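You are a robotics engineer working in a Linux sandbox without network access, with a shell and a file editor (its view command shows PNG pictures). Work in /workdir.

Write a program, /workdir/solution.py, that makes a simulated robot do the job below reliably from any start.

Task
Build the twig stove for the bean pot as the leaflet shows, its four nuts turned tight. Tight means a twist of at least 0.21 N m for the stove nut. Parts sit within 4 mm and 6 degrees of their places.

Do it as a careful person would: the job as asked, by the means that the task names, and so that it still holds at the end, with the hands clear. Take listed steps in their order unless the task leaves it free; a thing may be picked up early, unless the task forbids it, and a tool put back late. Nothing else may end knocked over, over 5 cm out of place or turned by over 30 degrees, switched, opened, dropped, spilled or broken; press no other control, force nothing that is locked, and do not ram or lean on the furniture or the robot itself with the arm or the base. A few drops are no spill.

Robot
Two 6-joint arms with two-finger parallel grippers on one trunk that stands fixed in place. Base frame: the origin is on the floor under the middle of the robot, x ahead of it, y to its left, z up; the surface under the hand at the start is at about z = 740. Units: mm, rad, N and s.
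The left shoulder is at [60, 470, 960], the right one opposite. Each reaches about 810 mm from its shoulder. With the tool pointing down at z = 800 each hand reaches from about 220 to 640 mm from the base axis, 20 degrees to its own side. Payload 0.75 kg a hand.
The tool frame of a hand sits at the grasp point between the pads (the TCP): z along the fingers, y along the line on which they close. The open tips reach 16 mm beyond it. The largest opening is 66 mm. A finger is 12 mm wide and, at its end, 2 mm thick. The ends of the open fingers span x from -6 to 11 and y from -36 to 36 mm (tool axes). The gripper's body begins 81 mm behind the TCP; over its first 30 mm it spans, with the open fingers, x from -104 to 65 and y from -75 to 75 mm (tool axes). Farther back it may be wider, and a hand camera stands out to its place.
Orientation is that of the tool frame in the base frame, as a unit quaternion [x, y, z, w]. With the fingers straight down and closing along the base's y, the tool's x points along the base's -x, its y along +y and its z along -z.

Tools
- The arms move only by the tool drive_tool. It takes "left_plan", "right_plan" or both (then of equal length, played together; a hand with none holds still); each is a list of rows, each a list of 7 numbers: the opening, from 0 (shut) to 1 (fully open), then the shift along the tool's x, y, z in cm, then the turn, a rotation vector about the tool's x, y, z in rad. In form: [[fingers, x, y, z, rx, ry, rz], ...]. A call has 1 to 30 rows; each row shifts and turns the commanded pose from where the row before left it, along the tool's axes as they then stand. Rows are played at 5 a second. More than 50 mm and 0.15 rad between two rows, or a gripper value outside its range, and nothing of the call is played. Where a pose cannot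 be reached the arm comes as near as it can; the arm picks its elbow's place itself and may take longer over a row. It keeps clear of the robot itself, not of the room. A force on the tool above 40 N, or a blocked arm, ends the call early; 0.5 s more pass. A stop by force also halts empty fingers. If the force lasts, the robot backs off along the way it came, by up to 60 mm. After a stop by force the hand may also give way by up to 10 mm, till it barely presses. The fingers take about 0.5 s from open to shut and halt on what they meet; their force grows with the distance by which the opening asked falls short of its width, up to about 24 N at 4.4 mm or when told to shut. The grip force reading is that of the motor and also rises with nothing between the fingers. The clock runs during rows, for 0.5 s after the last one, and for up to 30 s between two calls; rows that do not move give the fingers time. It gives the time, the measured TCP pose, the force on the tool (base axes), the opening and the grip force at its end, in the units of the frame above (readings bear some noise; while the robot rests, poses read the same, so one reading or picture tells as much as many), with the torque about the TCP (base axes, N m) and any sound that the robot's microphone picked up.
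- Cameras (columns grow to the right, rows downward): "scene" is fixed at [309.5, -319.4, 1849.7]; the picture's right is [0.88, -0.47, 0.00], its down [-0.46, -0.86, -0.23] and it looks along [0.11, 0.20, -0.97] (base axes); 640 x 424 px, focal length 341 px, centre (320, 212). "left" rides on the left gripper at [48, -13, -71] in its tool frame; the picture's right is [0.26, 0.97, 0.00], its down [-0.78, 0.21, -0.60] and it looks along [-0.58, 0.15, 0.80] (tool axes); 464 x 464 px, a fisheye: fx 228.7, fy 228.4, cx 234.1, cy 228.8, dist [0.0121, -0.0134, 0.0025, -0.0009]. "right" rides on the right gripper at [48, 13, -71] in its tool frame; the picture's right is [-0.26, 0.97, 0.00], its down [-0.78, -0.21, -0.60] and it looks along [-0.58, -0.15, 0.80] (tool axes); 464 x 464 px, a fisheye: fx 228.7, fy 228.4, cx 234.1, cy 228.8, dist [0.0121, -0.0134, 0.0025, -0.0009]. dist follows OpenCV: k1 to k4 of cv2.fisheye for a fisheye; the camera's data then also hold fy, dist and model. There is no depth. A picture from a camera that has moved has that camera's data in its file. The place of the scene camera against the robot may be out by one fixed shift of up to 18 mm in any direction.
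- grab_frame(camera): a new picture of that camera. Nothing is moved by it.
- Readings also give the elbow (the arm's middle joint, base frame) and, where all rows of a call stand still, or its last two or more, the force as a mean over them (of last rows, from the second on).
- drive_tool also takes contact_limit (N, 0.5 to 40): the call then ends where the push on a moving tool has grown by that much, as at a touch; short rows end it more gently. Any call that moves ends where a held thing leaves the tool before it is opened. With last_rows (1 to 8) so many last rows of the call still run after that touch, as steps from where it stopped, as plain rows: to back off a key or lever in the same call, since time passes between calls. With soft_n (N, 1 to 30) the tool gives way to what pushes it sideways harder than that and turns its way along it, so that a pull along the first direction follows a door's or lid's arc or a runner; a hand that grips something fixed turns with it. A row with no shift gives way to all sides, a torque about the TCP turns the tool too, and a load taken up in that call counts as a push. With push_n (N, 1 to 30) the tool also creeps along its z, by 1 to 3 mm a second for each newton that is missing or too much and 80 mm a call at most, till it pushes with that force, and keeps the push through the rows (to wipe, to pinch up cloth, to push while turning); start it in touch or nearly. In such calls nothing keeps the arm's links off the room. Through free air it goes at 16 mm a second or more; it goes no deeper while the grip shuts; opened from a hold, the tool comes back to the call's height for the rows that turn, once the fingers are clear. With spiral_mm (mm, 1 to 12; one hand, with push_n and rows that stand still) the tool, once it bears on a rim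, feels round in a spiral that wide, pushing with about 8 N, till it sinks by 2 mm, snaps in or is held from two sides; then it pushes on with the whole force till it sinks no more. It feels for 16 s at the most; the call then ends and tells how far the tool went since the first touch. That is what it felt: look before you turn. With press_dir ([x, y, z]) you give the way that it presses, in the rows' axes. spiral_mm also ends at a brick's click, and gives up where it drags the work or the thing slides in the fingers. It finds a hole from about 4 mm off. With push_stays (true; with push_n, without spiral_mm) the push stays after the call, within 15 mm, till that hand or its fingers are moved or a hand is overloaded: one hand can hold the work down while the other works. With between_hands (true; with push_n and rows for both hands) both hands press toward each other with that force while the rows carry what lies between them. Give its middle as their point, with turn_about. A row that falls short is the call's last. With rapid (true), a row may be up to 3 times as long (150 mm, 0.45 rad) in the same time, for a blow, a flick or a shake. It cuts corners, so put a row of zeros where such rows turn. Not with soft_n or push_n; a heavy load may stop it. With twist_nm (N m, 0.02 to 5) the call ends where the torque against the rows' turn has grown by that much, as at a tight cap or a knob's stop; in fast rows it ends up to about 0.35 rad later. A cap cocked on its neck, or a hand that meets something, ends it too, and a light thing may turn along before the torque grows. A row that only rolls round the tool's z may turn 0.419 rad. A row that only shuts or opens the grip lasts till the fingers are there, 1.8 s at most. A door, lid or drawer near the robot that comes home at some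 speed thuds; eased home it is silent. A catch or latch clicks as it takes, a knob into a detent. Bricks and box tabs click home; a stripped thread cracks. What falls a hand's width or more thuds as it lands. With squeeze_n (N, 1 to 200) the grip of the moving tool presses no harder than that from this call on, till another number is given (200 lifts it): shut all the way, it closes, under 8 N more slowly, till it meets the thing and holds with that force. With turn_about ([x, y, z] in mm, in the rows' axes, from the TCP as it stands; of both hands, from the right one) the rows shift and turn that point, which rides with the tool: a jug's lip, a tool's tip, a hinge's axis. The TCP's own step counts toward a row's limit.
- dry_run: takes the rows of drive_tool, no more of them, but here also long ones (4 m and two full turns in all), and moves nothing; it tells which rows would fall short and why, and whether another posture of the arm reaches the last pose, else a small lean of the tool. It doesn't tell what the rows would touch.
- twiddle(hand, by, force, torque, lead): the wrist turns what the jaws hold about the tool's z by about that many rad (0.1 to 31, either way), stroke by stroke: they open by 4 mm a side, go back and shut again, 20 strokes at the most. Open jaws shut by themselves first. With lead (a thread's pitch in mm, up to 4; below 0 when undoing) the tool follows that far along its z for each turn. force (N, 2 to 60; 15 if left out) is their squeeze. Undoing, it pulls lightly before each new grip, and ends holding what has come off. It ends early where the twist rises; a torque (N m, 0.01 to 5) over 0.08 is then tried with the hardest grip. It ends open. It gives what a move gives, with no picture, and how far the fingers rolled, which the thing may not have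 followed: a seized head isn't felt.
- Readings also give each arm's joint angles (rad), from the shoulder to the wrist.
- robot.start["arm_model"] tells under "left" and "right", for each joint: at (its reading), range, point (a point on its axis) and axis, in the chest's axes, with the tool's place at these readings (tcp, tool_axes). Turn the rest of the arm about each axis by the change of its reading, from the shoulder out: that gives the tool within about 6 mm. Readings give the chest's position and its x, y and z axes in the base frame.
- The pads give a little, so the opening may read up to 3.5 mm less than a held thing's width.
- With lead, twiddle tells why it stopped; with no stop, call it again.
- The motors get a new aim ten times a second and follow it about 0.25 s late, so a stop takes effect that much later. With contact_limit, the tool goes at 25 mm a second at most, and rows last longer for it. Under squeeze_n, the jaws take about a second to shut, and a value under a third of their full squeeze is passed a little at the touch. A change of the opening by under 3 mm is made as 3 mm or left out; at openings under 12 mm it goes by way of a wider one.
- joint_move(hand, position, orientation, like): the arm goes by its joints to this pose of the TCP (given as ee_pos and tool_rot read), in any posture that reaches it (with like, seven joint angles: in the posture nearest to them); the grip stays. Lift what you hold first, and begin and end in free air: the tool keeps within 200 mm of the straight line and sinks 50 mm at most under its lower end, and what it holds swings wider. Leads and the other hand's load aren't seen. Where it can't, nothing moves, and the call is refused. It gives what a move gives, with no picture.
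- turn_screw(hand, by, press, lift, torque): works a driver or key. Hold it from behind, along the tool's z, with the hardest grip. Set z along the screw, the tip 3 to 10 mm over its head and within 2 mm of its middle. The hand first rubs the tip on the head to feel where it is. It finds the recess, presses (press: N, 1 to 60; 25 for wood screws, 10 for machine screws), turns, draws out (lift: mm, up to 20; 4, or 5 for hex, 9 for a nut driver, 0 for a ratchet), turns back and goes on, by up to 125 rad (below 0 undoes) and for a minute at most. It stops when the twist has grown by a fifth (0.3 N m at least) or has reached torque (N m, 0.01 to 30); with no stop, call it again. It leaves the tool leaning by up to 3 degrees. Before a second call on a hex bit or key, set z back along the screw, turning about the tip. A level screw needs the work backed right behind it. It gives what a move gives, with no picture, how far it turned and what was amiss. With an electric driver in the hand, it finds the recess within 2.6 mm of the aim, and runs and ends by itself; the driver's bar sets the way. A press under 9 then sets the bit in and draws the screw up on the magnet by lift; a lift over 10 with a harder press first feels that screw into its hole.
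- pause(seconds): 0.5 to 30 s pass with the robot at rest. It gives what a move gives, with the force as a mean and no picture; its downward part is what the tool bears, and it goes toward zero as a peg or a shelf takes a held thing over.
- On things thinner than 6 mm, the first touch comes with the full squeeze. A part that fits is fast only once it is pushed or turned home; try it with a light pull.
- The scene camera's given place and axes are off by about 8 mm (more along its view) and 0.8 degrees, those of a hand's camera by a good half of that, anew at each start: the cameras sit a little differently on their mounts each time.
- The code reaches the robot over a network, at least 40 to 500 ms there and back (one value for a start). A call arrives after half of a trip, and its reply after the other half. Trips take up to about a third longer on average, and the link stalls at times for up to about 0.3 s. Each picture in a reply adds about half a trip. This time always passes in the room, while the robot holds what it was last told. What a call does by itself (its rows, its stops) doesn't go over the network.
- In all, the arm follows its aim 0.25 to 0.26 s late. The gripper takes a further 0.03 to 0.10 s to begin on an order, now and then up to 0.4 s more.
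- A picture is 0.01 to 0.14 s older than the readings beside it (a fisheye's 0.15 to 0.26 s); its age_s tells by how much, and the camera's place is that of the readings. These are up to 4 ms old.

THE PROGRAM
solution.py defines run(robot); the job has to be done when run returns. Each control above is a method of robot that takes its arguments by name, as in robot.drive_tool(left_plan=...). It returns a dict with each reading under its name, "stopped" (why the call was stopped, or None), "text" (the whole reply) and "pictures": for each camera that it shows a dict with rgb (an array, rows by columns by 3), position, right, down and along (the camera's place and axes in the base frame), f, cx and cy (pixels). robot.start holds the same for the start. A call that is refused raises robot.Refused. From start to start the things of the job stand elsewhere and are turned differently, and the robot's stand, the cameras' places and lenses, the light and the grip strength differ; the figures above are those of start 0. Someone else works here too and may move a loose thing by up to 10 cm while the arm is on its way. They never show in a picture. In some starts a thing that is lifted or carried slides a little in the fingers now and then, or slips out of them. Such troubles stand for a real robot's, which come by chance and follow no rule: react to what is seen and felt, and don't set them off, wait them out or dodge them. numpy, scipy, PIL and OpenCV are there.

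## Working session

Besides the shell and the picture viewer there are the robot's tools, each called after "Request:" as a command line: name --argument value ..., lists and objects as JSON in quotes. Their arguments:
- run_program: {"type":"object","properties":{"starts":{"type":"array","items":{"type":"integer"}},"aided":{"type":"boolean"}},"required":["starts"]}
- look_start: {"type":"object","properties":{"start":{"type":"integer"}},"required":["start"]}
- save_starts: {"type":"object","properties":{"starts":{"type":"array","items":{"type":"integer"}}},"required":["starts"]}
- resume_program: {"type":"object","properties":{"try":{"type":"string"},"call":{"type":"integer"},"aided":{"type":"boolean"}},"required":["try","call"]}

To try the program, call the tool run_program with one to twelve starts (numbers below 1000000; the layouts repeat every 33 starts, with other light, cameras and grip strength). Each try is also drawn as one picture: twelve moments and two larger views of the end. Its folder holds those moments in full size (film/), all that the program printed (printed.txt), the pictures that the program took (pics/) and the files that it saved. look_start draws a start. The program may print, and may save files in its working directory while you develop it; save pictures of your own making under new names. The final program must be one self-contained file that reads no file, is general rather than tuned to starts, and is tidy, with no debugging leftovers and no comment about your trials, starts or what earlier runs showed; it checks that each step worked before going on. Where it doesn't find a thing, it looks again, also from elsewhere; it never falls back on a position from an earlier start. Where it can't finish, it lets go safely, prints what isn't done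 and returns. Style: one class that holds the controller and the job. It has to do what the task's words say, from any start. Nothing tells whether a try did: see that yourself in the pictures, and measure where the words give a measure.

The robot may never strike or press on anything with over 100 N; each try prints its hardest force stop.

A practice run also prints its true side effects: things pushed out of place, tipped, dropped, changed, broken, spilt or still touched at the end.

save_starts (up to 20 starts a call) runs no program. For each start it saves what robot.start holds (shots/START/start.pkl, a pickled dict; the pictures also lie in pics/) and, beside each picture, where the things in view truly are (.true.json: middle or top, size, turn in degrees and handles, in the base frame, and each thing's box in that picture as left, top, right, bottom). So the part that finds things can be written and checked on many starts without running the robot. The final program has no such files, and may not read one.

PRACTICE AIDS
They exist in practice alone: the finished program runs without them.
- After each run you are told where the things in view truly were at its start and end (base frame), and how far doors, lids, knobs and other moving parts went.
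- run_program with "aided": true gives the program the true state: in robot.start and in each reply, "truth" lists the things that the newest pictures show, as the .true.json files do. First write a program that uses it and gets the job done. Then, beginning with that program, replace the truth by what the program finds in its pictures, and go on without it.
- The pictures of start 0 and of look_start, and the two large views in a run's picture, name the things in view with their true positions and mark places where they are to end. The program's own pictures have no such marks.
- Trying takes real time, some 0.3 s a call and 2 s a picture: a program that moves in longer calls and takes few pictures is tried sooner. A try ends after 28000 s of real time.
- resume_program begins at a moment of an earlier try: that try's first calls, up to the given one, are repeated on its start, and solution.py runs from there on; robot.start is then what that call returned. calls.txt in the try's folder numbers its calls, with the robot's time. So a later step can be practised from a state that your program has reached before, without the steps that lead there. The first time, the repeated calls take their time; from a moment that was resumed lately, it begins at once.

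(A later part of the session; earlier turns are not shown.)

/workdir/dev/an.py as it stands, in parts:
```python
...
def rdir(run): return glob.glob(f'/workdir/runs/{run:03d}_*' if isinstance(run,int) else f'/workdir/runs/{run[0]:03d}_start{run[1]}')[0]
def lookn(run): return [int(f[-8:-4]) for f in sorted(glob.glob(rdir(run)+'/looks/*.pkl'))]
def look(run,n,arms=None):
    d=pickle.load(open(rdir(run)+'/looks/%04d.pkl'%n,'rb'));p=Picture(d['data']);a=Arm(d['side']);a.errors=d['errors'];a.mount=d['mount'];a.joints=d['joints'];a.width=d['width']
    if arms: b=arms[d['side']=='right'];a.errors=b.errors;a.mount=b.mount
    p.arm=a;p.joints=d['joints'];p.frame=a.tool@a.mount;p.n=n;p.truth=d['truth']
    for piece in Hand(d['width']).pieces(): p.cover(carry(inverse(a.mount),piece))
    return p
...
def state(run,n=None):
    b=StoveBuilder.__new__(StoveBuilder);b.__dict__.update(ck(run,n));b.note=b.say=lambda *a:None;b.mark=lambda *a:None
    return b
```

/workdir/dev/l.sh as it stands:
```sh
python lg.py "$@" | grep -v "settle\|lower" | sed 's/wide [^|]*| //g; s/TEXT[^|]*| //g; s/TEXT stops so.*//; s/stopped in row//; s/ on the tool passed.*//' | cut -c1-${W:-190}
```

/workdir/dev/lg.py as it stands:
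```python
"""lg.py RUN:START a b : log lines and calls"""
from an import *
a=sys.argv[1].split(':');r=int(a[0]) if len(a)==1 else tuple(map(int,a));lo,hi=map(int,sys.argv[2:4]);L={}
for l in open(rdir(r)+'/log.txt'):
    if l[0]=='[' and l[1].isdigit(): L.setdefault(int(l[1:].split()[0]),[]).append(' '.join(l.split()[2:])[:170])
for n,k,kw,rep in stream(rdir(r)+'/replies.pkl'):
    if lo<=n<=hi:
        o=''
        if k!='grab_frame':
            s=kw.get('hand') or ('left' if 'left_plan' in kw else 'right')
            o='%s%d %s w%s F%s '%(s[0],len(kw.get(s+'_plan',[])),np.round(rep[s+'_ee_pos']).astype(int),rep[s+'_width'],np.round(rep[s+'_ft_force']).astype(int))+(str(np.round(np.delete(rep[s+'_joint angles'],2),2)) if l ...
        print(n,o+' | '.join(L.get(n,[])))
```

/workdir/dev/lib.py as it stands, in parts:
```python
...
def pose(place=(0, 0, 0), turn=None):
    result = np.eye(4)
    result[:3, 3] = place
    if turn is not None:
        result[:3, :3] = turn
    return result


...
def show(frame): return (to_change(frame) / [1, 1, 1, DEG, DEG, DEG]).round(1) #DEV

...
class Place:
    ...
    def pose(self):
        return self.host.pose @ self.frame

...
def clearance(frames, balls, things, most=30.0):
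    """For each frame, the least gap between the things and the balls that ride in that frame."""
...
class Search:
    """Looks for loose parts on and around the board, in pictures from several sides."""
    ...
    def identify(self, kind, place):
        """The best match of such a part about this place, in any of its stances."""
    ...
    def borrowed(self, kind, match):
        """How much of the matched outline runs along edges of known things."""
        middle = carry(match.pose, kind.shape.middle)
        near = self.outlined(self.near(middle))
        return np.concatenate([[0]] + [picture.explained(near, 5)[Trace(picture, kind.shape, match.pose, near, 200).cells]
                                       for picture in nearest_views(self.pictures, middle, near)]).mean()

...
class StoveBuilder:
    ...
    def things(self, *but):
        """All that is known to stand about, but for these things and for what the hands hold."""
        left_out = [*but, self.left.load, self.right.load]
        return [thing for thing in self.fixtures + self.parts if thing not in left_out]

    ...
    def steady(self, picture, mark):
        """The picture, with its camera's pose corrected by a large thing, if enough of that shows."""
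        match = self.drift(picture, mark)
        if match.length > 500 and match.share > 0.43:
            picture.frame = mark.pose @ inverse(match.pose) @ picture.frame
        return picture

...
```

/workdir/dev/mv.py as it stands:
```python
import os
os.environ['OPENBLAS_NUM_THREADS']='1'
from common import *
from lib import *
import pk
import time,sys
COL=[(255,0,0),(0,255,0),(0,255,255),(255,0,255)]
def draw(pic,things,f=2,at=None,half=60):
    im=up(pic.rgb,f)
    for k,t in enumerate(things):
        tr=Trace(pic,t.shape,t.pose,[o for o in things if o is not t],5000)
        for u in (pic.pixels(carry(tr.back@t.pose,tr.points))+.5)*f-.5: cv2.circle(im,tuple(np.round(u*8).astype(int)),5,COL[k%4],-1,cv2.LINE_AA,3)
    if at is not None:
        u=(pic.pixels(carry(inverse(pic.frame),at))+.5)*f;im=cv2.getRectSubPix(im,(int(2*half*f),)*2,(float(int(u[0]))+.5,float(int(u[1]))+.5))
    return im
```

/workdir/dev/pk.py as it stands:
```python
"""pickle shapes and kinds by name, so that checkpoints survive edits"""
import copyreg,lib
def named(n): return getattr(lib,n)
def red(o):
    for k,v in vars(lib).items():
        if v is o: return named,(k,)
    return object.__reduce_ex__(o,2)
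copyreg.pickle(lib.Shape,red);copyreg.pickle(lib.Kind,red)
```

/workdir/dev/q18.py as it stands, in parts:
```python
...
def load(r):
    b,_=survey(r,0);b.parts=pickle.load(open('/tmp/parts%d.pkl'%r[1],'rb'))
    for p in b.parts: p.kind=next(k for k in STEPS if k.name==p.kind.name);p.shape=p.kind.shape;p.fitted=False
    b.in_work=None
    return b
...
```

View /workdir/view/a.png

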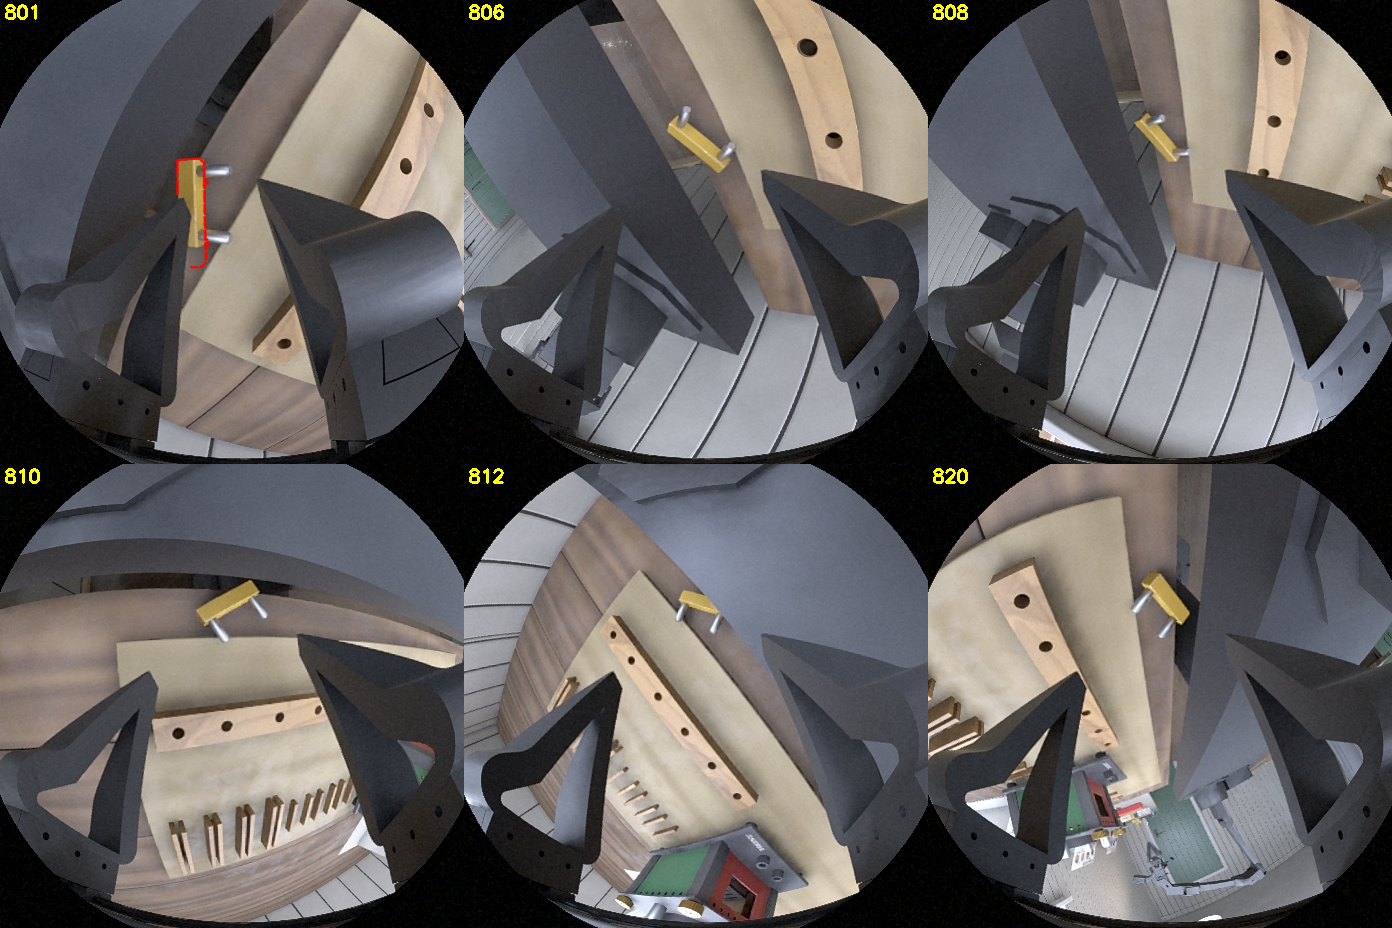

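```bash
cd /workdir/dev; W=200 sh l.sh 58:107 0 60; python - <<'E'
from an import *
for n in lookn((58,107))[:30]:
    d=pickle.load(open(rdir((58,107))+'/looks/%04d.pkl'%n,'rb'))
    print(n,[t['centre'] for t in d['truth'] or [] if 'bar' in t['name']],end='; ')
b=state((58,107))
bar=[p for p in b.parts if p.kind.name=='twig bar'][0]
ps=[look((58,107),n) for n in (806,808,810,812)]
print([ (t.shape is STAND) for t in b.things()])
ps=[b.steady(p,b.board) if False else p for p in ps]
s=Search(ps,b.board,b.things(bar))
m=s.identify(BARS,np.array([204.,-338,753]))
print(m.share,m.length,show(m.pose),[round(clearance(m.pose[None],BAR.balls,[t])[0],1) for t in s.known],s.borrowed(BARS,m))
E
```

```text
1 r0 [ 353 -454  965] w66.1 F[8 1 1] 
2 l0 [353 454 965] w66.1 F[ 7 -1  1] 
3 overview 0.83 0.71 4860.55
4 l19 [401  37 941] w66.1 F[-9 11 -3] 
5 
6 l16 [305 -16 943] w66.1 F[  6 -11   1] 
7 
8 l16 [461 158 942] w66.1 F[11 -9  2] 
9 
10 l10 [444 388 944] w66.1 F[10 -2  0] 
11 
12 l11 [300 389 942] w66.1 F[ 6 -2 -1] 
13 
14 l9 [226 210 940] w66.1 F[-3  5 -1] 
15 
16 l10 [126   4 964] w66.1 F[ 0 13 -3] 
17 
18 l17 [357 454 963] w66.1 F[6 0 1] 
19 r19 [410 -66 944] w66.1 F[ -9 -11  -2] 
20 
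21 r8 [282  -4 944] w66.1 F[2 4 2] 
22 
23 r19 [ 526 -178  941] w66.1 F[12  6  1] 
24 
25 r8 [ 545 -344  940] w66.1 F[11  3 -1] 
26 
27 r11 [ 519 -461  944] w66.1 F[ 4  1 -4] 
28 
29 r16 [ 335 -439  944] w66.1 F[ 8  2 -2] 
30 
31 r13 [ 344 -265  942] w66.1 F[-5 -5 -1] 
32 
33 r16 [ 259 -294  943] w66.1 F[ 4  5 -1] 
34 
35 r9 [ 220 -121  943] w66.1 F[-3 -6  0] 
36 
37 r13 [ 353 -455  967] w66.1 F[ 7  1 -1] CHECKPOINT surveyed | * calibrated 38 [3 3 4] | * search 0 [] [] | CHECKPOINT searched | CHECKPOINT drawn | * move ash pan 1.06 right 1
38 r30 [379 -87 870] w23.6 F[3 4 6] SETBACK  25 (right hand): the force
39 r3 [379 -87 870] w23.9 F[-2 -2  3] 
40 r9 [380 -86 914] w22.4 F[ 0  0 -4] 
41 r0 [380 -86 917] w22.4 F[-4 -5 -2] 
42 r9 [222 -24 906] w65.7 F[ 3 10  0] 
43 drift 0.89 441.77 1.2 [ 2.2 0. 0.2 0.1 -0.1 -0.2]
44 r27 [ 355 -457  963] w65.7 F[ 7  1 -2] 
45 l15 [226  83 878] w66.1 F[1 0 3] 
46 drift 0.65 674.7 1.71 [ 0.4 0.3 -0.6 -0.2 0.3 0.1] | * found ash pan 0.6 1756.05 [ 1.4 -1.1 1. 1.6 -0.8 0.5] | in seat 0.0 0.0 0.0 | * move ash pan 1.38 right 1
47 l14 [355 454 961] w66.1 F[ 0  0 -5] 
48 r30 [378 -86 873] w22.8 F[2 2 5] SETBACK  25 (right hand): the force
49 r3 [378 -86 873] w22.8 F[-1 -2  3] 
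50 r9 [377 -87 917] w21.7 F[ 1  0 -5] 
51 r0 [378 -86 921] w21.7 F[-4 -6 -2] 
52 r9 [212   1 910] w65.7 F[ 2  9 -2] 
53 drift 0.88 684.42 9.01 [ 1.5 0.1 5.9 -0.3 -2.1 -0.4]
54 r22 [ 355 -459  963] w65.7 F[8 0 0] 
55 l15 [279  66 880] w66.1 F[-5  5  1] 
56 drift 0.81 799.45 3.52 [ 0.2 -2.7 0.6 -0.4 0.2 0.2] | * found ash pan 0.64 1569.38 [-1.6 1.7 -0.7 -0.4 -0.2 -0.3] | in seat 0.0 0.0 0.0 | * move ash pan 1.23 left 1
57 l23 [232 -39 800] w22.0 F[ 0 -2  2] 
58 again ash pan 0.88 1009.05 1.39 [ 0.8 -3. -0.1 -0.9 -0. 0.1]
5 [[221.0, -327.0, 764.0]]; 7 [[221.0, -327.0, 764.0]]; 9 [[221.0, -327.0, 764.0]]; 11 [[221.0, -327.0, 764.0]]; 13 [[221.0, -327.0, 764.0]]; 15 [[221.0, -327.0, 764.0]]; 17 [[221.0, -327.0, 764.0]]; 20 [[221.0, -327.0, 764.0]]; 22 [[221.0, -327.0, 764.0]]; 24 [[221.0, -327.0, 764.0]]; 26 [[221.0, -327.0, 764.0]]; 28 [[221.0, -327.0, 764.0]]; 30 [[221.0, -327.0, 764.0]]; 32 [[221.0, -327.0, 764.0]]; 34 [[221.0, -327.0, 764.0]]; 36 [[221.0, -327.0, 764.0]]; 43 [[205.0, -340.0, 752.0]]; 46 [[205.0, -340.0, 752.0]]; 53 [[205.0, -340.0, 752.0]]; 56 [[205.0, -340.0, 752.0]]; 58 [[205.0, -340.0, 752.0]]; 68 [[205.0, -340.0, 752.0]]; 71 [[205.0, -340.0, 752.0]]; 75 [[205.0, -340.0, 752.0]]; 80 [[205.0, -340.0, 752.0]]; 83 [[205.0, -340.0, 752.0]]; 86 [[205.0, -340.0, 752.0]]; 93 [[205.0, -340.0, 752.0]]; 95 [[205.0, -340.0, 752.0]]; 99 [[205.0, -340.0, 752.0]]; [False, True, False, False, False, False, False, False, False, False, False, False, False, False, False, False, False, False, False, False, False, False, False, False, False]
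0.7016679586672836 1099.3956387563119 [ 219.2 -328.1  757.5  100.7  -57.7  -38.7] [np.float64(-1.8), np.float64(-8.8), np.float64(4.5), np.float64(30.0), np.float64(30.0), np.float64(30.0), np.float64(30.0), np.float64(30.0), np.float64(30.0), np.float64(30.0), np.float64(30.0), np.float64(30.0), np.float64(30.0), np.float64(30.0), np.float64(30.0), np.float64(30.0), np.float64(30.0), np.float64(30.0), np.float64(30.0), np.float64(30.0), np.float64(30.0), np.float64(30.0), np.float64(30.0), np.float64(30.0)] 0.0066555740432612314
```

```bash
cd /workdir/dev; cat src/g_robot.py src/h_plan.py
```

```text
# --------------------------------------------------------------------------------- the robot

VIEW_TURNS = np.array([rotation(lean * DEG * spin[:3, 0]) @ roll[:3, :3] @ DOWN
                       for lean, count in ((0, 1), (15, 8), (30, 8)) for spin in spins(count) for roll in spins(18)])
SURVEY = {"left": [(20, 30), (-60, 0), (80, 150), (60, 380), (-100, 420), (-140, 260), (-140, 90)],
          "right": [(20, -30), (-70, 0), (150, -130), (165, -290), (110, -430), (-80, -440), (-20, -260),
                    (-150, -300), (-150, -100)]}
RELAY_EFFORT = 3.0
TIGHT = 0.21


class Setback(Exception):
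    """A step did not work out and has to be tried afresh."""


class StoveBuilder:
    """The robot's controller and the job."""

    def __init__(self, robot):
        self.robot = robot
        self.left, self.right = self.arms = Arm("left"), Arm("right")
        self.fixtures = [Thing(TABLE_TOP, pose()), Thing(STAND, pose())]
        self.board = self.base = None
        self.parts = []
        self.step = self.in_work = None
        self.setbacks = 0
        self.random = np.random.default_rng(0)
        self.read(robot.start)
        for arm in self.arms:
            if "pictures" not in robot.start or arm.side not in robot.start["pictures"]: break #DEV
            self.find_mount(arm)

    def things(self, *but):
        """All that is known to stand about, but for these things and for what the hands hold."""
        left_out = [*but, self.left.load, self.right.load]
        return [thing for thing in self.fixtures + self.parts if thing not in left_out]

    def other(self, arm):
        return self.left if arm is self.right else self.right

    # ---- moving

    def read(self, reply):
        for arm in self.arms:
            arm.read(reply)
        return reply

    def swing(self, arm, joints):
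        """Moves by the joints, after which the arm's command is known exactly."""
        arm.command, = arm.commands([joints])
        tool = arm.links(arm.command)[-1]
        self.read(self.robot.joint_move(
            hand=arm.side, position=tool[:3, 3].tolist(), orientation=Rotation.from_matrix(tool[:3, :3]).as_quat().tolist(),
            like=np.insert(arm.command * arm.signs, 2, 0).tolist()))

    def play(self, arm, path, rest=0, **options):
        """Takes the joints along a path, one point of it a row, and adds `rest` rows that stand still.

        Tells whether the move was ended by a twist that the options set as its limit.
        """
        whole = [arm.command]
        for command in arm.commands(list(path) + [path[-1]] * rest):
            size = norm(arm.row(whole[-1], command).reshape(2, 3) / [[4.8], [0.145]]).max()
            whole += list(np.linspace(whole[-1], command, 2 + int(size / (3 if "rapid" in options else 1)))[1:])
        for first in range(0, len(whole) - 1, 30):
            commands = whole[first:first + 31]
            rows = [[float(arm.opening / 66), *arm.row(*pair).tolist()] for pair in zip(commands, commands[1:])]
            reply = self.robot.drive_tool(**{f"{arm.side}_plan": rows}, **options)
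            arm.command = commands[-1]
            self.read(reply)
            if reply["stopped"] or "out of reach" in reply["text"]:
                arm.target, arm.command = arm.joints, arm.joints + arm.sag(arm.joints) + arm.lead
                if "torque grew" in reply["text"]:
                    return True
                raise Setback(reply["stopped"] or "a pose was out of reach")
        return False

    @staticmethod
    def pace(arm, corners, stride):
        """Joint readings along a path with these corners, up to `stride` mm apart, with gentle ends."""
        fine = np.vstack([np.linspace(a, b, 8, endpoint=False) for a, b in zip(corners, corners[1:])] + [corners[-1]])
        tools = np.array([arm.links(joints)[-1] for joints in fine])
        shifts = norm(np.diff(tools[:, :3, 3], axis=0))
        turns = norm(np.diff(tools[:, :3, :3], axis=0).reshape(-1, 9)) / 2 ** 0.5
        lengths = np.r_[0, np.cumsum(np.max([shifts, 350 * turns, 200 * np.abs(np.diff(fine, axis=0)).max(1)], 0) + 1e-9)]
        count = int(np.ceil(lengths[-1] / stride))
        steps = np.r_[0.3, 0.7, np.ones(count - 1), 0.7, 0.3] if count > 1 else np.ones(1)
        marks = np.cumsum(steps) / steps.sum() * lengths[-1]
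        return np.array([np.interp(marks, lengths, column) for column in fine.T]).T

    def slide(self, arm, goal, stride=12, rest=0, **options):
        """Moves the tool along a straight line."""
        corners = arm.solve(between(arm.tool_at(arm.target), arm.leaned(pose(arm.trim) @ goal), np.linspace(0, 1, 6)))
        if (arm.leeway(corners[1:]) < -0.08).any():
            raise Setback("a straight move would leave the arm's reach")
        self.play(arm, self.pace(arm, corners, stride), rest, **options)

    def settle(self, arm, goal, point, within, stride=6, tries=4):
        """Slides to the goal, and trims the way till the given point of the tool is within so much of its place."""
        for count in range(tries):
            self.slide(arm, goal, stride)
            miss = carry(goal, point) - carry(arm.tool, point)
            self.note('settle', miss) #DEV
            if miss[2] < -4 and arm.force[2] > 18:
                raise Setback("the hand has met something")
            if norm(miss / within) < 1:
                break
            arm.trim = np.clip(arm.trim + 0.6 * miss, -9, 9)

    def set_fingers(self, arm, opening):
        arm.opening = opening
        self.play(arm, [arm.target])

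    def route(self, arm, goal, things):
        """The legs up, across and down of the lowest clear way to these joint readings; it may bend toward the robot."""
        balls = arm.balls()
        lowest = min(arm.tool[2, 3], arm.tool_at(goal)[2, 3])
        ways = itertools.product(np.arange(lowest, max(lowest + 1, 1100), 20), (0, 60, 130))
        ends = arm.tools_at([arm.rise(joints, 1000)[-1] for joints in (arm.target, goal)])
        room = min(14, clearance(ends, balls, things).min() - 2)
        for height, detour in sorted(ways, key=sum):
            up, down = arm.rise(arm.target, height), arm.rise(goal, height)[::-1]
            midway = (up[-1] + down[0]) / 2
            if detour:
                midway = np.clip(arm.solve(pose(-detour * X) @ arm.tool_at(midway)), arm.LOW + 0.04, arm.HIGH - 0.04)
            across = [up[-1], midway, down[0]]
            if clearance(arm.tools_at(self.pace(arm, across, 15)), balls, things).min() > room:
                return up, across, down
        raise Setback("there is no clear way for the hand")

    def fly(self, arm, tool, opening=None, rest=1):
        """Takes the tool to a pose over the top of everything."""
        other = self.other(arm)
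        arm.opening = arm.opening if opening is None else opening
        legs = self.route(arm, arm.solve(arm.leaned(tool)), self.things() + ([] if other.parked else other.bulk()))
        path = np.vstack([self.pace(arm, leg, stride) for leg, stride in zip(legs, (30, 42, 25)) if len(leg) > 1])
        arm.parked = False
        self.play(arm, path, rest)
        arm.trim = np.clip(0.5 * (arm.tool_at(arm.target) - arm.tool)[:3, 3], -5, 5)

    def travel(self, arm, tool, opening=None):
        """Takes the tool to a pose, after the other arm has made way."""
        self.park(self.other(arm))
        self.swing(arm, arm.target)
        self.fly(arm, tool, opening)

    def park(self, arm):
        if not arm.parked:
            self.fly(arm, arm.home, rest=0)
            arm.parked = True

    # ---- seeing

    def grab(self, camera):
        return Picture(self.robot.grab_frame(camera=camera)["pictures"][camera])

    def look(self, arm):
        """A new picture from the arm's camera, with its fingers masked."""
        picture = self.grab(arm.side)
        picture.arm, picture.joints, picture.frame = arm, arm.joints, arm.tool @ arm.mount
        for piece in Hand(arm.width).pieces():
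            picture.cover(carry(inverse(arm.mount), piece))
        self.keep(picture) #DEV
        return picture

    def viewpoint(self, arm, target, distance, slant, screens, obstacles, shunned, floor, face=0 * X):
        """The cost and the tool's pose of the best view of the target, at about this distance and slant.

        The view is to be from another side than the shunned points, and along the normal of the face, if there is one.
        """
        turns = np.tile(VIEW_TURNS, (4, 1, 1))
        stretch = np.repeat([1, 1.25, 1.6, 2.2], len(VIEW_TURNS))
        sights = turns @ arm.mount[:3, :3] @ unit(Z - 0.38 * Y)
        eyes = target - distance * stretch[:, None] * sights
        tools = poses(eyes - turns @ arm.mount[:3, 3], turns)
        joints = arm.solve(tools)
        costs = (4 * stretch + 4 * np.abs(np.arccos(-sights[:, 2]) - slant) + 0.4 * norm(joints - arm.joints)
                 + 10 * screened(eyes, target, screens) + self.random.random(len(eyes)) - 12 * np.abs(sights @ face))
        for point in shunned:
            costs += 4 * np.exp(-(norm(sights - unit(target - point)) / 0.5) ** 2)
        order = np.argsort(costs)
        order = order[(arm.leeway(joints[order]) > 0.1) & (tools[order, 2, 3] > floor)]
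        for some in np.array_split(order, len(order) // 40 + 1):
            free = some[clearance(tools[some], arm.balls(), obstacles) > 24]
            if len(free):
                return costs[free[0]], tools[free[0]]
        return np.inf, None

    def find_mount(self, arm):
        """Learns where the camera sits from how it shows the open fingers."""
        picture = Picture(self.robot.start["pictures"][arm.side])
        picture.frame = pose()
        match = Fit([picture], Hand(arm.width), inverse(arm.mount), doubt(4.5, 0.3, arm.mount)).best(8)
        arm.mount = inverse(match.pose)

    def overview(self):
        """Finds the board and the base roughly with the scene camera; the arms move if they hide them."""
        for waist in (0.0, 0.5, 0.9, 0.25):
            for arm in self.arms[::-1]:
                self.swing(arm, arm.solve(arm.home) + waist * arm.sign * np.eye(6)[0])
            scene, robot = self.grab("scene"), self.fixtures + self.left.bulk() + self.right.bulk()
            stances = [pose(Z * BOARD_TOP, rotation(Z * angle * DEG)) for angle in range(-10, 11, 2)]
            guesses = scan([scene], LAID_BOARD, stances, grid(280, 620, -300, 200, 6), most=300)[:3]
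            board = max((Fit([scene], LAID_BOARD, guess, doubt(5, (0.3, 0.3, 1.5)), robot[1:]).best()
                         for _, guess in guesses), key=merit)
            guesses = scan([scene], BASE, spins(72), carry(board.pose, grid(-130, 200, -200, 200, 6)), most=200)[:6]
            base = max((Fit([scene], BASE, guess, doubt(4, (1, 1, 3)), robot[1:]).best(2)
                        for _, guess in guesses), key=merit)
            in_view = base.length * norm(scene.eye - base.pose[:3, 3]) / scene.focal[0]
            self.note('overview', board.share, base.share, in_view) #DEV
            if min(board.share, base.share) > 0.5 and in_view > 1500:
                level = upright(board.pose, BOARD_TOP)
                self.board = Thing(BOARD, level)
                self.base = Thing(BASE, upright(level @ inverse(board.pose) @ base.pose, BOARD_TOP))
                return
        raise Setback("the board and the base were not found")

    def survey(self):
        """Pictures of all of the board and of the table around it."""
        pictures = []
        for arm in self.arms:
            taken = []
            for x, y in SURVEY[arm.side]:
                target = carry(self.board.pose, (x, y, 15))
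                _, tool = self.viewpoint(arm, target, 255, 15 * DEG, [], self.things(), [each.eye for each in taken], 940)
                if tool is not None:
                    self.travel(arm, tool, 66)
                    taken.append(self.look(arm))
            self.park(arm)
            pictures += taken
        return pictures

    def calibrate(self, pictures):
        """Learns the arms' errors, and the poses of the base and the board."""
        marks = [self.base, self.board, Thing(TOP, self.board.pose @ pose((60, 328, 10)))]
        spreads = [doubt(4, (1.5, 2, 1)), doubt(0.4, 0.1), doubt((3, 3, 0.4), (0.1, 0.1, 1))]
        calibration = Calibration(self.arms, marks, spreads, doubt((15, 15, 0), (0, 0, 1), self.board.pose))

        def seek(picture, mark):
            return picture, mark, calibration.seek(picture, mark, marks + [Thing(RACKED, self.board.pose)])

        for arm in self.arms:
            own = [picture for picture in pictures if picture.arm is arm]
            first = max((seek(picture, self.base) for picture in own[:3]), key=lambda sighting: sighting[2].merit)
            calibration.learn(*first)
            for picture, mark in itertools.product(own, marks):
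                if (picture, mark) != first[:2]:
                    calibration.learn(*seek(picture, mark))
        for picture in pictures:
            picture.frame = picture.arm.tool_at(picture.joints) @ picture.arm.mount
        self.say('calibrated', len(calibration.misses), np.sort(calibration.misses)[-3:].astype(int)) #DEV

    def get_bearings(self):
        """Learns where the cameras, the arms and all things of the job are."""
        self.fixtures, self.parts = self.fixtures[:2], []
        self.overview()
        leaflet = Thing(LEAFLET, self.board.pose @ pose((-15, -15, 0)))
        aside = min(self.board.pose[1, 3], -18)
        self.right.elbow_room = 20 - aside
        self.fixtures += [self.board, self.base, leaflet, Thing(WALL_AND_SILL, pose(Y * aside))]
        pictures = self.survey()
        self.checkpoint('surveyed') #DEV
        self.calibrate(pictures)
        leaflet.pose = self.board.pose
        self.search([kind for kind in STEPS for _ in kind.seats], pictures, 2)
    # ---- planning

    @staticmethod
    def effort(arm, tools, opening, lift, things):
        """How awkward each of these poses of the tool is, with the way up from it; infinite if it can't be had.

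        Poses that leave the fingertips too little room are raised a little, in place.
        """
        leeway = np.min([arm.leeway(arm.solve(raised(tools, height))) for height in (0, lift)], 0)
        balls = Hand(opening).balls(arm.sign)
        margins = np.outer(np.minimum(0.06 * (17 - balls[:, 2]), 7), (0, 0, 0, 1))
        gaps = np.full(len(tools), -10.0)
        reached = (leeway > -0.01) & (tools[:, 2, 2] < -0.25)
        gaps[reached] = clearance(tools[reached], balls + margins, things, 8.0)
        rises = np.where(gaps > -3.5, np.clip(2 - gaps, 0, 4.5), 0)
        tools[:, 2, 3] += rises
        gaps[rises > 0] = clearance(tools[rises > 0], balls + margins, things, 8.0)
        able = gaps > -6
        cramped = able & (gaps < 0.3)
        able[cramped] = clearance(tools[cramped], balls + 0.35 * margins, things, 8.0) > -1
        efforts = (40 * np.maximum(0.25 - leeway, 0) ** 2 + (10 - 100 * leeway) * (leeway < 0.07)
                   + 0.03 * (8 - gaps) ** 2 + 3 * cramped + 0.2 * rises + 2 * (1 + tools[:, 2, 2]) + 8 * tools[:, 2, 1] ** 2)
        return np.where(able, efforts, np.inf)

    def grip_efforts(self, part, frame, gape, lift, shunned, for_good=False):
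        """The efforts and the tool's poses for the part at this pose, by arm, fold and grip.

        Unless it is to stay there for good, the shoulder has to be strong enough to lift it.
        """
        kind, things = part.kind, self.things(part) + list(shunned)
        tools = np.array([kind.squared(frame) @ kind.folds[:, None] @ kind.grips] * 2)
        efforts = np.zeros(tools.shape[:3])
        for (side, arm), width in itertools.product(enumerate(self.arms), np.unique(kind.widths)):
            chosen = np.broadcast_to(kind.widths == width, efforts.shape[1:])
            some = tools[side, chosen]
            overload = np.maximum(arm.overload(arm.solve(some), kind.weight, frame[:3, 3]) + 0.07, 0)
            efforts[side, chosen] = (self.effort(arm, some, min(width + 2 * gape, 66), lift, things)
                                     + (10 if for_good else 600) * overload ** 2)
            tools[side, chosen] = some
        return efforts + kind.strains, tools

    def taking(self, part, *shunned):
        """The efforts and the tool's poses for taking the part from where it is."""
        return self.grip_efforts(part, part.pose, part.kind.gape, self.depth(part) + 15, shunned)

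    def putting(self, part, place, *shunned):
        """The efforts of putting the part there, by arm and grip."""
        frame, lift = raised(place.pose, place.fall), place.entry + 10 - place.fall
        return self.grip_efforts(part, frame, 5, lift, shunned, place.host is not self.board)[0].min(1)

    def depth(self, part):
        """How far the part has to be lifted to be clear of what is around it."""
        heights = np.arange(5, 125, 5)
        gaps = clearance(poses(np.outer(heights, Z), np.eye(3)) @ part.pose, part.shape.balls, self.things(part))
        return heights[np.argmax(gaps > 4.5)]

    def seats(self, kind):
        host = next(part for part in self.parts if part.kind is TOPS) if kind in (NUTS, RESTS) else self.base
        return [Place(host, frame, kind.entry, kind.fall, 0.0) for frame in kind.seats]

    def vacant(self, kind):
        fitted = [part for part in self.parts if part.kind is kind and part.fitted]
        return [seat for seat in self.seats(kind) if not any(map(seat.has, fitted))]

    def loose(self, *kinds):
        return [part for part in self.parts if part.kind in kinds and not part.fitted]

    def holder(self, part):
        return next((arm for arm in self.arms if arm.load is part), None)

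    def free_spots(self, part, things):
        """Some poses on the board, in its frame, with room for the part and the fingers."""
        spots = grid(-260, 160, -424, 424, 4)
        places = carry(self.board.pose, spots)
        empty = clearance(poses(places, np.eye(3)), np.array([(0, 0, 6, 0.0), (0, 0, 15, 0)]), things, 5.0) > 3
        borne = (np.abs(spots[:, :2]) + (44 if part.kind is GRATES else 24) <= BOARD.bounds[1, :2]).all(1)
        around, found = grid(-120, 120, -120, 120, 4), []
        for poise in part.kind.poises:
            local = carry(inverse(poise), around + carry(poise, part.shape.middle))
            needed = norm(local - np.clip(local, *part.shape.bounds)) < (16 if part.kind.small else 8)
            free = borne & (cv2.erode(np.uint8(empty).reshape(106, -1), np.uint8(needed).reshape(61, 61)).ravel() > 0)
            handy = [(250, 90, TABLE), (250, -90, TABLE), (400, -200, TABLE), (380, 200, TABLE), part.middle]
            chosen = {norm(places[free] - point).argmin() for point in handy if free.any()}
            found += [pose(spots[free][index]) @ poise for index in chosen]
        return found

    def parkings(self, part, *shunned):
        """The places where the part can be left for the other hand, or for another grip."""
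        kind, things = part.kind, self.things(part) + list(shunned)
        slots = self.seats(kind) + self.seats(FRONTS) * (kind is WALLS) if kind is self.step is not NUTS else []
        places = ([Place(self.board, rack, 0 if kind in (PANS, GRATES, TOPS) else 18) for rack in kind.racks]
                  + [Place(slot.host, slot.frame, kind.entry, kind.fall) for slot in slots]
                  + [Place(self.board, spot) for spot in self.free_spots(part, things)])
        others = [thing.middle for thing in things if thing.kind is kind or thing.kind is FRONTS]
        return [place for place in places
                if not place.has(part) and clearance(place.pose[None], part.shape.balls, things)[0] > -2
                and all(norm(other - carry(place.pose, part.shape.middle)) > 12 for other in others)]

    def relays(self, part, seat):
        """The seat and the parking places, with the effort of the rest of the way from each."""
        places = [seat] + self.parkings(part)
        efforts = np.array([self.putting(part, place).ravel() for place in places])
        links = (efforts[:, None] + efforts).min(2) + RELAY_EFFORT
        onward = np.array([place.onward for place in places])
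        for _ in range(3):
            onward = np.minimum(onward, (links + onward).min(1))
        for place, effort in zip(places, onward):
            place.onward = effort
        return places

    def next_pair(self, parts, seats):
        """The part to fit next and its seat, of like parts that are shared out among the seats at the least effort.

        The easiest goes first, unless another would be hemmed in later on.
        """
        for part, seat in itertools.product(parts, seats):
            if seat.has(part):
                return part, seat

        def joined(take, put):
            return min((take + put).min(), min(take.min(), 15) + min(put.min(), 15) + RELAY_EFFORT)

        def rank(pair):
            seat, part = seats[pair[0]], parts[pair[1]]
            others = [Thing(part.shape, other.pose) for other in seats if other is not seat]
            later = joined(self.taking(part, *others)[0].min(1), self.putting(part, seat, *others))
            return part is not self.in_work, 3 * efforts[pair] - 2 * later

        takes = [self.taking(part)[0].min(1) for part in parts]
        puts = [self.putting(parts[0], seat) for seat in seats]
        efforts = np.array([[joined(take, put) for take in takes] for put in puts])
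        row, column = min(zip(*linear_sum_assignment(efforts)), key=rank)
        return parts[column], seats[row]

    def first_move(self, part, places):
        """The effort, the arm, its pose and its grip's width for the best way by one of these places."""
        efforts, tools = self.taking(part)
        efforts = efforts + np.min([self.putting(part, place) + place.onward for place in places], 0)[:, None]
        efforts += self.setbacks * self.random.random((2, 1, efforts.shape[2]))
        side, fold, grip = np.unravel_index(efforts.argmin(), efforts.shape)
        return efforts.min(), self.arms[side], tools[side, fold, grip], part.kind.widths[grip]
```

```bash
cd /workdir/dev; cat src/e_arm.py; grep -n "^38 \|^48 " ../runs/058_start107/log.txt | cut -c1-700; grep -A3 "^38 " ../runs/058_start107/log.txt | cut -c1-700; cat dv.py
```

```text
# -------------------------------------------------------------------------------------- arms

class Hand:
    """The gripper at a given opening, in the tool frame."""

    EDGES = [((8.52, 0.97, 19.14), (19.09, 24.47, -34.31), 40), ((-0.9, 0.02, 17.08), (-24.04, 6.25, -48.32), 40),
             ((9.31, 0.04, 16.88), (-0.9, 0.02, 17.08), 8), ((9.31, 0.04, 16.88), (19.18, 6.14, -37.4), 20),
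             ((2.65, 1.92, -0.66), (-15.69, 6.91, -52.02), 25), ((2.65, 1.92, -0.66), (10.57, 5.89, -40.8), 20)]
    SCREWS = [(12.45, 8.07, -61.2), (0.57, 7.9, -61.22), (-11.19, 7.68, -61.25)]
    TIP = np.array([(9.3, 0, 17), (9.3, 2, 17), (-1, 0, 17), (-1, 2, 17)])
    KNEE = np.array([(19.5, 6, -38), (19.5, 25.5, -37), (-21, 5.5, -38), (-21, 25.5, -37)])
    ROOT = np.array([(x, y, z) for x in (-26, 19.5) for y in (6.5, 26.5) for z in (-50, -80)])
    BULGE = np.array([(18 + 11 * np.cos(angle), y, -48.5 + 11 * np.sin(angle))
                      for angle in np.linspace(-2, 2, 11) for y in (6.3, 26.5)])

    def __init__(self, opening):
        self.opening = opening

    def both(self, points):
        return [(points + Y * self.opening / 2) * [1, side, 1] for side in SIDES]

    def outline(self, eye):
        """The edges of the fingers that show to the hand's own camera."""
        points, runs = [], []
        for start, end, count in self.EDGES:
            points.append(start + np.linspace(0.04, 0.9, count)[:, None] * np.subtract(end, start))
            runs.append(np.tile(np.subtract(end, start) / count, (count, 1)))
        outward = np.array([rotation(Y * index * np.pi / 4)[0] for index in range(8)])
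        for screw in self.SCREWS:
            points.append(screw + 0.9 * outward)
            runs.append(np.cross(Y, outward))
        runs = np.vstack(runs)
        return np.vstack(self.both(np.vstack(points))), np.vstack([runs * [1, side, 1] for side in SIDES])

    def hides(self, points, eye):
        return np.zeros(len(points), bool)

    def pieces(self):
        """Corners of convex pieces that cover the fingers."""
        pieces = (np.vstack([self.TIP, self.KNEE]), np.vstack([self.KNEE, self.ROOT]), self.BULGE)
        return [finger for piece in pieces for finger in self.both(piece)]

    def fingers(self):
        """The fingers as a stack of boxes."""
        layers = [self.TIP + share * (self.KNEE - self.TIP) for share in (0, 0.1, 0.2, 0.35, 0.5, 0.75, 1)]
        pieces = [np.vstack(pair) for pair in zip(layers, layers[1:] + [np.vstack([self.ROOT, self.BULGE])])]
        return Shape([np.c_[finger.min(0), finger.max(0)] for piece in pieces for finger in self.both(piece)])

    def balls(self, camera_side):
        """Balls (x, y, z, radius) that cover the fingers, the gripper's body, the camera and the wrist."""
        balls = []
        for share in (0, 0.07, 0.15, 0.25, 0.38, 0.54, 0.74, 1):
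            corners = self.TIP + share * (self.KNEE - self.TIP)
            radius = (corners[1, 1] - corners[0, 1]) / 2
            row = np.linspace(corners[:2].mean(0) - 0.7 * radius * X, corners[2:].mean(0) + 0.7 * radius * X, 3)
            balls += [(*centre, radius) for centre in np.vstack(self.both(row - Z))]
        balls += [(*centre, 16) for centre in np.vstack(self.both(np.array([(-14, 16, -58), (16, 16, -54)])))]
        balls += [(x, y, -87, 15) for x in (-12, 10) for y in np.linspace(-64, 64, 9)]
        balls += [(55, 15 * camera_side, -79, 15), (34, 12 * camera_side, -85, 10)]
        balls += [(x, y, z, 15) for x, z in ((-48, -122), (-76, -119), (-98, -109)) for y in (-12, 12)]
        balls += [(0, 0, -115, 30)] + [(0, 0, z, 45) for z in (-150, -180, -210)]
        return np.array(balls)


class Arm:
    """One arm: its geometry, what has been learnt of its errors, and its latest readings.

    The six joints are waist, shoulder, elbow, forearm roll, wrist pitch and wrist roll. To get them
    to their `target`, their `command` allows for sag and runs ahead by a `lead` against friction.
    `trim` shifts the tool's goals by as much as it still misses them.
    """

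    UPPER, CRANK, FORE, HAND = 305.85, 0.19595, 300.0, 199.8
    LOW = np.array([-2.4, -0.21, 0.36, -2.9, 0.3, -2.95])
    HIGH = np.array([2.4, 1.19, 2.8, 2.9, 2.16, 2.95])
    MOUNT = pose((48.3, 12.9, -70.6), Rotation.from_matrix(
        [[-0.25668, -0.77553, -0.57677], [0.9665, -0.20576, -0.15345], [0.00033, -0.59684, 0.80236]]).as_matrix())
    LINK = Shape(rods=[(0, 0, 45, -40, 300)])
    ERROR_SPREAD = np.array([0.02, 0.03, 0.03, 0.04, 0.04, 0.08, 0.015, 0.015, 0.015, 0.015])

    def __init__(self, side):
        self.side = side
        self.sign = 1 if side == "right" else -1
        self.signs = np.array([self.sign, 1, 1, self.sign, 1, self.sign])
        self.shoulder = np.array([60, -470 * self.sign, 960.0])
        self.mount = np.diag([1, self.sign, 1, 1]) @ self.MOUNT @ np.diag([self.sign, 1, 1, 1])
        self.errors = np.zeros(10)
        self.joints = self.target = self.lead = self.command = np.zeros(6)
        self.trim = self.force = np.zeros(3)
        self.twist = 0.0
        self.width = self.opening = 66.0
        self.load = self.grip = self.hold = None
        self.home, self.parked = pose((355, -455 * self.sign, 965), DOWN), True
        self.elbow_room = np.inf

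    def links(self, joints):
        """The frames of the six joints and of the tool, by the drawings."""
        frame, frames = pose(self.shoulder), []
        reaches = (0, 0, self.UPPER, self.FORE, 0, 0)
        for axis, reach, angle in zip((Z, Y, Y, Z, Y, Z), reaches, joints + self.CRANK * np.array([0, 1, -1, 0, 0, 0])):
            frame = frame @ pose(Z * reach, rotation(axis * angle))
            frames.append(frame)
        return frames + [frame @ pose(Z * self.HAND)]

    def jacobian(self, joints, point=(0, 0, 0)):
        """How a point of the tool shifts, and the tool turns, with each joint."""
        *frames, tool = self.links(joints)
        axes = np.array([frame[:3, column] for frame, column in zip(frames, (2, 1, 1, 2, 1, 2))])
        return np.hstack([np.cross(axes, carry(tool, point) - np.array(frames)[:, :3, 3]), axes]).T

    def burden(self, joints):
        """Roughly how hard the arm's weight turns each joint, in parts of the most that it can."""
        _, shoulder, elbow, roll, pitch, _ = joints.T
        level, steep = np.sin(shoulder + elbow), np.cos(shoulder + elbow)
        on_elbow = level + 0.3 * (steep * np.sin(pitch) * np.cos(roll) + level * np.cos(pitch))
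        return np.array([0 * level, 0.8 * np.sin(shoulder + self.CRANK) + 0.5 * on_elbow, on_elbow,
                         -level * np.sin(pitch) * np.sin(roll),
                         level * np.cos(pitch) * np.cos(roll) + steep * np.sin(pitch), 0 * level]).T

    def bend(self, joints):
        """By how much the joints truly stand beyond their readings."""
        return self.errors[:6] + np.r_[0, self.errors[6:], 0] * self.burden(joints)

    def tool_at(self, joints):
        return self.links(joints + self.bend(joints))[-1]

    @property
    def tool(self):
        return self.tool_at(self.joints)

    def tools_at(self, path):
        return np.array([self.tool_at(joints) for joints in path])

    def bulk(self):
        """The arm, its hand and its load as things that can be in the way."""
        _, upper, fore, *_, tool = self.links(self.joints + self.bend(self.joints))
        return [Thing(self.LINK, upper), Thing(self.LINK, fore), Thing(GRIPPER, tool),
                Thing(Hand(self.width).fingers(), tool)] + [self.load] * bool(self.load)

    def balls(self):
        """Balls in the tool's frame that cover the hand and what it holds."""
        balls = Hand(max(self.width, self.opening)).balls(self.sign)
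        if self.load:
            balls = np.vstack([balls, self.load.shape.balls @ self.hold.T + np.r_[self.hold[:3, 3], 0]])
        return balls

    def solve(self, tools):
        """The joint readings for one or more true poses of the tool; the elbow is straight if they are too far."""
        wrist = self.wrist(tools)
        cosine = np.clip((norm(wrist) ** 2 - self.UPPER ** 2 - self.FORE ** 2) / (2 * self.UPPER * self.FORE), -1, 1)
        waist, elbow = np.arctan2(wrist[..., 1], wrist[..., 0]), np.arccos(cosine)
        shoulder = (np.arctan2(norm(wrist[..., :2]), wrist[..., 2])
                    - np.arctan2(self.FORE * np.sin(elbow), self.UPPER + self.FORE * cosine))
        rest = Rotation.from_euler("zy", -np.stack([waist, shoulder + elbow], -1)).as_matrix() @ tools[..., :3, :3]
        true = np.stack([waist, shoulder - self.CRANK, elbow + self.CRANK, np.arctan2(rest[..., 1, 2], rest[..., 0, 2]),
                         np.arccos(np.clip(rest[..., 2, 2], -1, 1)), np.arctan2(rest[..., 2, 1], -rest[..., 2, 0])], -1)
        return true - self.bend(true - self.bend(true))

    def wrist(self, tools):
        return tools[..., :3, 3] - self.HAND * tools[..., :3, 2] - self.shoulder

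    def leaned(self, tool):
        """This pose of the tool; at the end of the reach, leaned back about the load's foot or the fingertips."""
        pivot, axis = pose(carry(tool, self.hold[:3, 3] if self.load else PINCH)), unit(np.cross(self.wrist(tool), Z))
        tools = np.array([pivot @ turned(axis * angle * DEG) @ inverse(pivot) @ tool for angle in np.linspace(0, 5, 21)])
        _, shoulder, elbow, *_ = self.solve(tools[:-1]).T
        return tools[np.sum((shoulder > 1.15) | (elbow < 0.52))]

    def rise(self, joints, height):
        """The joints' way straight up to this height; it bends inward rather than straighten the elbow."""
        tool = self.tool_at(joints)
        climb = height - tool[2, 3]
        if climb < 1:
            return [joints]
        tools = np.array([raised(tool, step) for step in np.linspace(0, climb, int(climb / 20) + 2)[1:]])
        wrists, reach = self.wrist(tools), max(592, norm(self.wrist(tool)))
        excess = norm(wrists[:, :2]) - np.sqrt(reach ** 2 - wrists[:, 2] ** 2)
        tools[:, :2, 3] -= unit(wrists[:, :2]) * np.maximum(excess, 0)[:, None]
        return [joints, *np.clip(self.solve(tools), self.LOW + 0.04, self.HIGH - 0.04)]

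    def leeway(self, joints):
        """How far the joints are from the nearest of their limits, or from taking the elbow to the wall."""
        outward = -self.sign * np.sin(joints[..., 0]) * (100 + self.UPPER * np.sin(joints[..., 1] + self.CRANK))
        limits = np.minimum((joints - self.LOW) * [1, 1, 0.45, 1, 1, 1], self.HIGH - joints).min(-1)
        return np.minimum(limits, (self.elbow_room - outward) / 150)

    def sag(self, joints):
        """How far each joint's command has to stand off to bear the weight of the arm and its load."""
        loaded = 4e-6 * self.load.kind.weight * self.jacobian(joints)[2] if self.load else 0
        return loaded - np.array([0, 0.02, 0.007, 0.005, 0.005, 0]) * self.burden(joints)

    def slack(self, joints):
        """How far each joint's command has to run ahead to overcome its friction."""
        return (np.array([2.5, 5, 4, 3, 4, 1.5]) + np.array([0, 10, 4, 2, 2, 0]) * np.abs(self.burden(joints))) / 1000

    def read(self, reply):
        """Takes in the readings; the tool's position is read more finely than the joints."""
        joints = np.delete(reply[f"{self.side}_joint angles"], 2) * self.signs
        miss = reply[f"{self.side}_ee_pos"] - self.links(joints)[-1][:3, 3]
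        joints = joints + np.linalg.pinv(self.jacobian(joints)[:3]) @ miss
        self.joints, self.width = joints, reply[f"{self.side}_width"]
        self.force = np.array(reply[f"{self.side}_ft_force"])
        self.twist = reply[f"{self.side}_torque"][2]
        if self.load:
            self.load.pose = self.tool @ self.hold

    def overload(self, joints, weight, point):
        """By how much the arm and a weight at this point are a greater burden than the shoulder can lift."""
        return self.burden(joints)[..., 1] + weight * norm((point - self.shoulder)[:2]) / 7000 - 1.62

    def eased(self, joints):
        """These joint angles; but while the shoulder can't lift, other joints stand in for its short moves upward."""
        if not self.load or self.overload(self.joints, self.load.kind.weight, self.load.middle) < 0:
            return joints
        lack = np.clip(self.joints[1] - joints[1], 0, 0.04)
        motion = self.jacobian(joints, self.hold[:3, 3])[:3]
        waist, elbow, pitch = -lack * np.linalg.solve(motion[:, ::2], motion[:, 1])
        return joints + [waist, max(lack - 0.015, 0), elbow, 0, pitch, 0]

    def row(self, before, after):
        """The shift (cm) and the turn of the tool from one command to another."""
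        return to_change(inverse(self.links(before)[-1]) @ self.links(after)[-1]) / [10, 10, 10, 1, 1, 1]

    def commands(self, path):
        """Moves the target along the path, and gives the commands that make the joints follow it."""
        result = []
        for joints in path:
            slack = self.slack(joints)
            self.target, self.lead = joints, np.clip(self.lead + 4 * (joints - self.target), -slack, slack)
            result.append(np.clip(self.eased(joints) + self.sag(joints) + self.lead, self.LOW, self.HIGH))
        return result


"""development wrapper: logging, checkpoints"""
import os
os.environ['OPENBLAS_NUM_THREADS']='1'
import pickle,time,sys,traceback
import numpy as np
np.set_printoptions(precision=2,suppress=True,linewidth=200)
from lib import *
import pk
class Tap:
    def __init__(s,robot): s._r=robot;s.start=robot.start;s.Refused=robot.Refused;s.n=0;s.last=robot.start;s.truth=robot.start.get('truth');s.f=open('replies.pkl','wb');s.data=None
    def __getattr__(s,k):
        def call(**kw):
            s.n+=1;r=getattr(s._r,k)(**kw)
            if 'left_ee_pos' in r: s.last=r
            if r.get('truth'): s.truth=r['truth']
            if k=='grab_frame': s.data=list(r['pictures'].values())[0]
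            pickle.dump((s.n,k,kw,{a:b for a,b in r.items() if a!='pictures'}),s.f);s.f.flush()
            return r
        return call
def extra(r):
    return ' / '.join(l for l in r['text'].split('\n') if not l.startswith(('time:','chest','left_','right_')) and 'joints allow' not in l)
class Dev(StoveBuilder):
    def __init__(s,robot):
        s._log=open('log.txt','w');s._np=0;os.makedirs('looks',exist_ok=True);s._mv=open('moves.pkl','wb');s._mk=open('marks.pkl','wb')
        super().__init__(Tap(robot))
    def note(s,*a):
        print('[%d %.0f]'%(s.robot.n,s.robot.last['time']),*[round(float(x),2) if isinstance(x,(float,np.floating)) else x for x in a],file=s._log,flush=True)
        if a[0]=='SETBACK':
            s._sb=getattr(s,'_sb',0)+1
            if s._sb>s.MOST: raise SystemExit('too many setbacks')
    MOST=7
    def say(s,*a): s.note('*',*a)
    def keep(s,p):
        p.n=s.robot.n
        pickle.dump(dict(data=s.robot.data,side=p.arm.side,joints=p.joints,width=p.arm.width,errors=p.arm.errors,mount=p.arm.mount,truth=s.robot.truth),open('looks/%04d.pkl'%s.robot.n,'wb'))
    def mark(s,p,shape,m):
        pickle.dump((p.n,shape,inverse(p.frame)@m.pose,m.share),s._mk);s._mk.flush()
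    def read(s,r):
        super().read(r)
        pickle.dump((s.robot.n,[(a.command,a.joints,a.lead,a.width,a.force) for a in s.arms]),s._mv);s._mv.flush()
        if s.robot.n and extra(r): s.note('TEXT',extra(r))
        return r
    def checkpoint(s,name):
        pickle.dump({k:v for k,v in s.__dict__.items() if k[0]!='_' and k!='robot'},open('ck_%d.pkl'%s.robot.n,'wb'));s.note('CHECKPOINT',name)
    def restore(s,path):
        s.__dict__.update(pickle.load(open('/workdir/runs/'+path,'rb')));s.robot.n=int(path.split('_')[-1][:-4]);s.read(s.robot.start)
        for a in s.arms:
            if not hasattr(a,'target'): a.target=a.joints;a.trim=np.zeros(3);a.lead=np.zeros(6)

    def go_on(s,upto=None):
        todo=[k for k in STEPS[:upto] for _ in range(len(k.seats)-sum(p.fitted for p in s.parts if p.kind is k))]
        print([k.name for k in s.assemble(todo)]);s.persist(s.finish,4)
```

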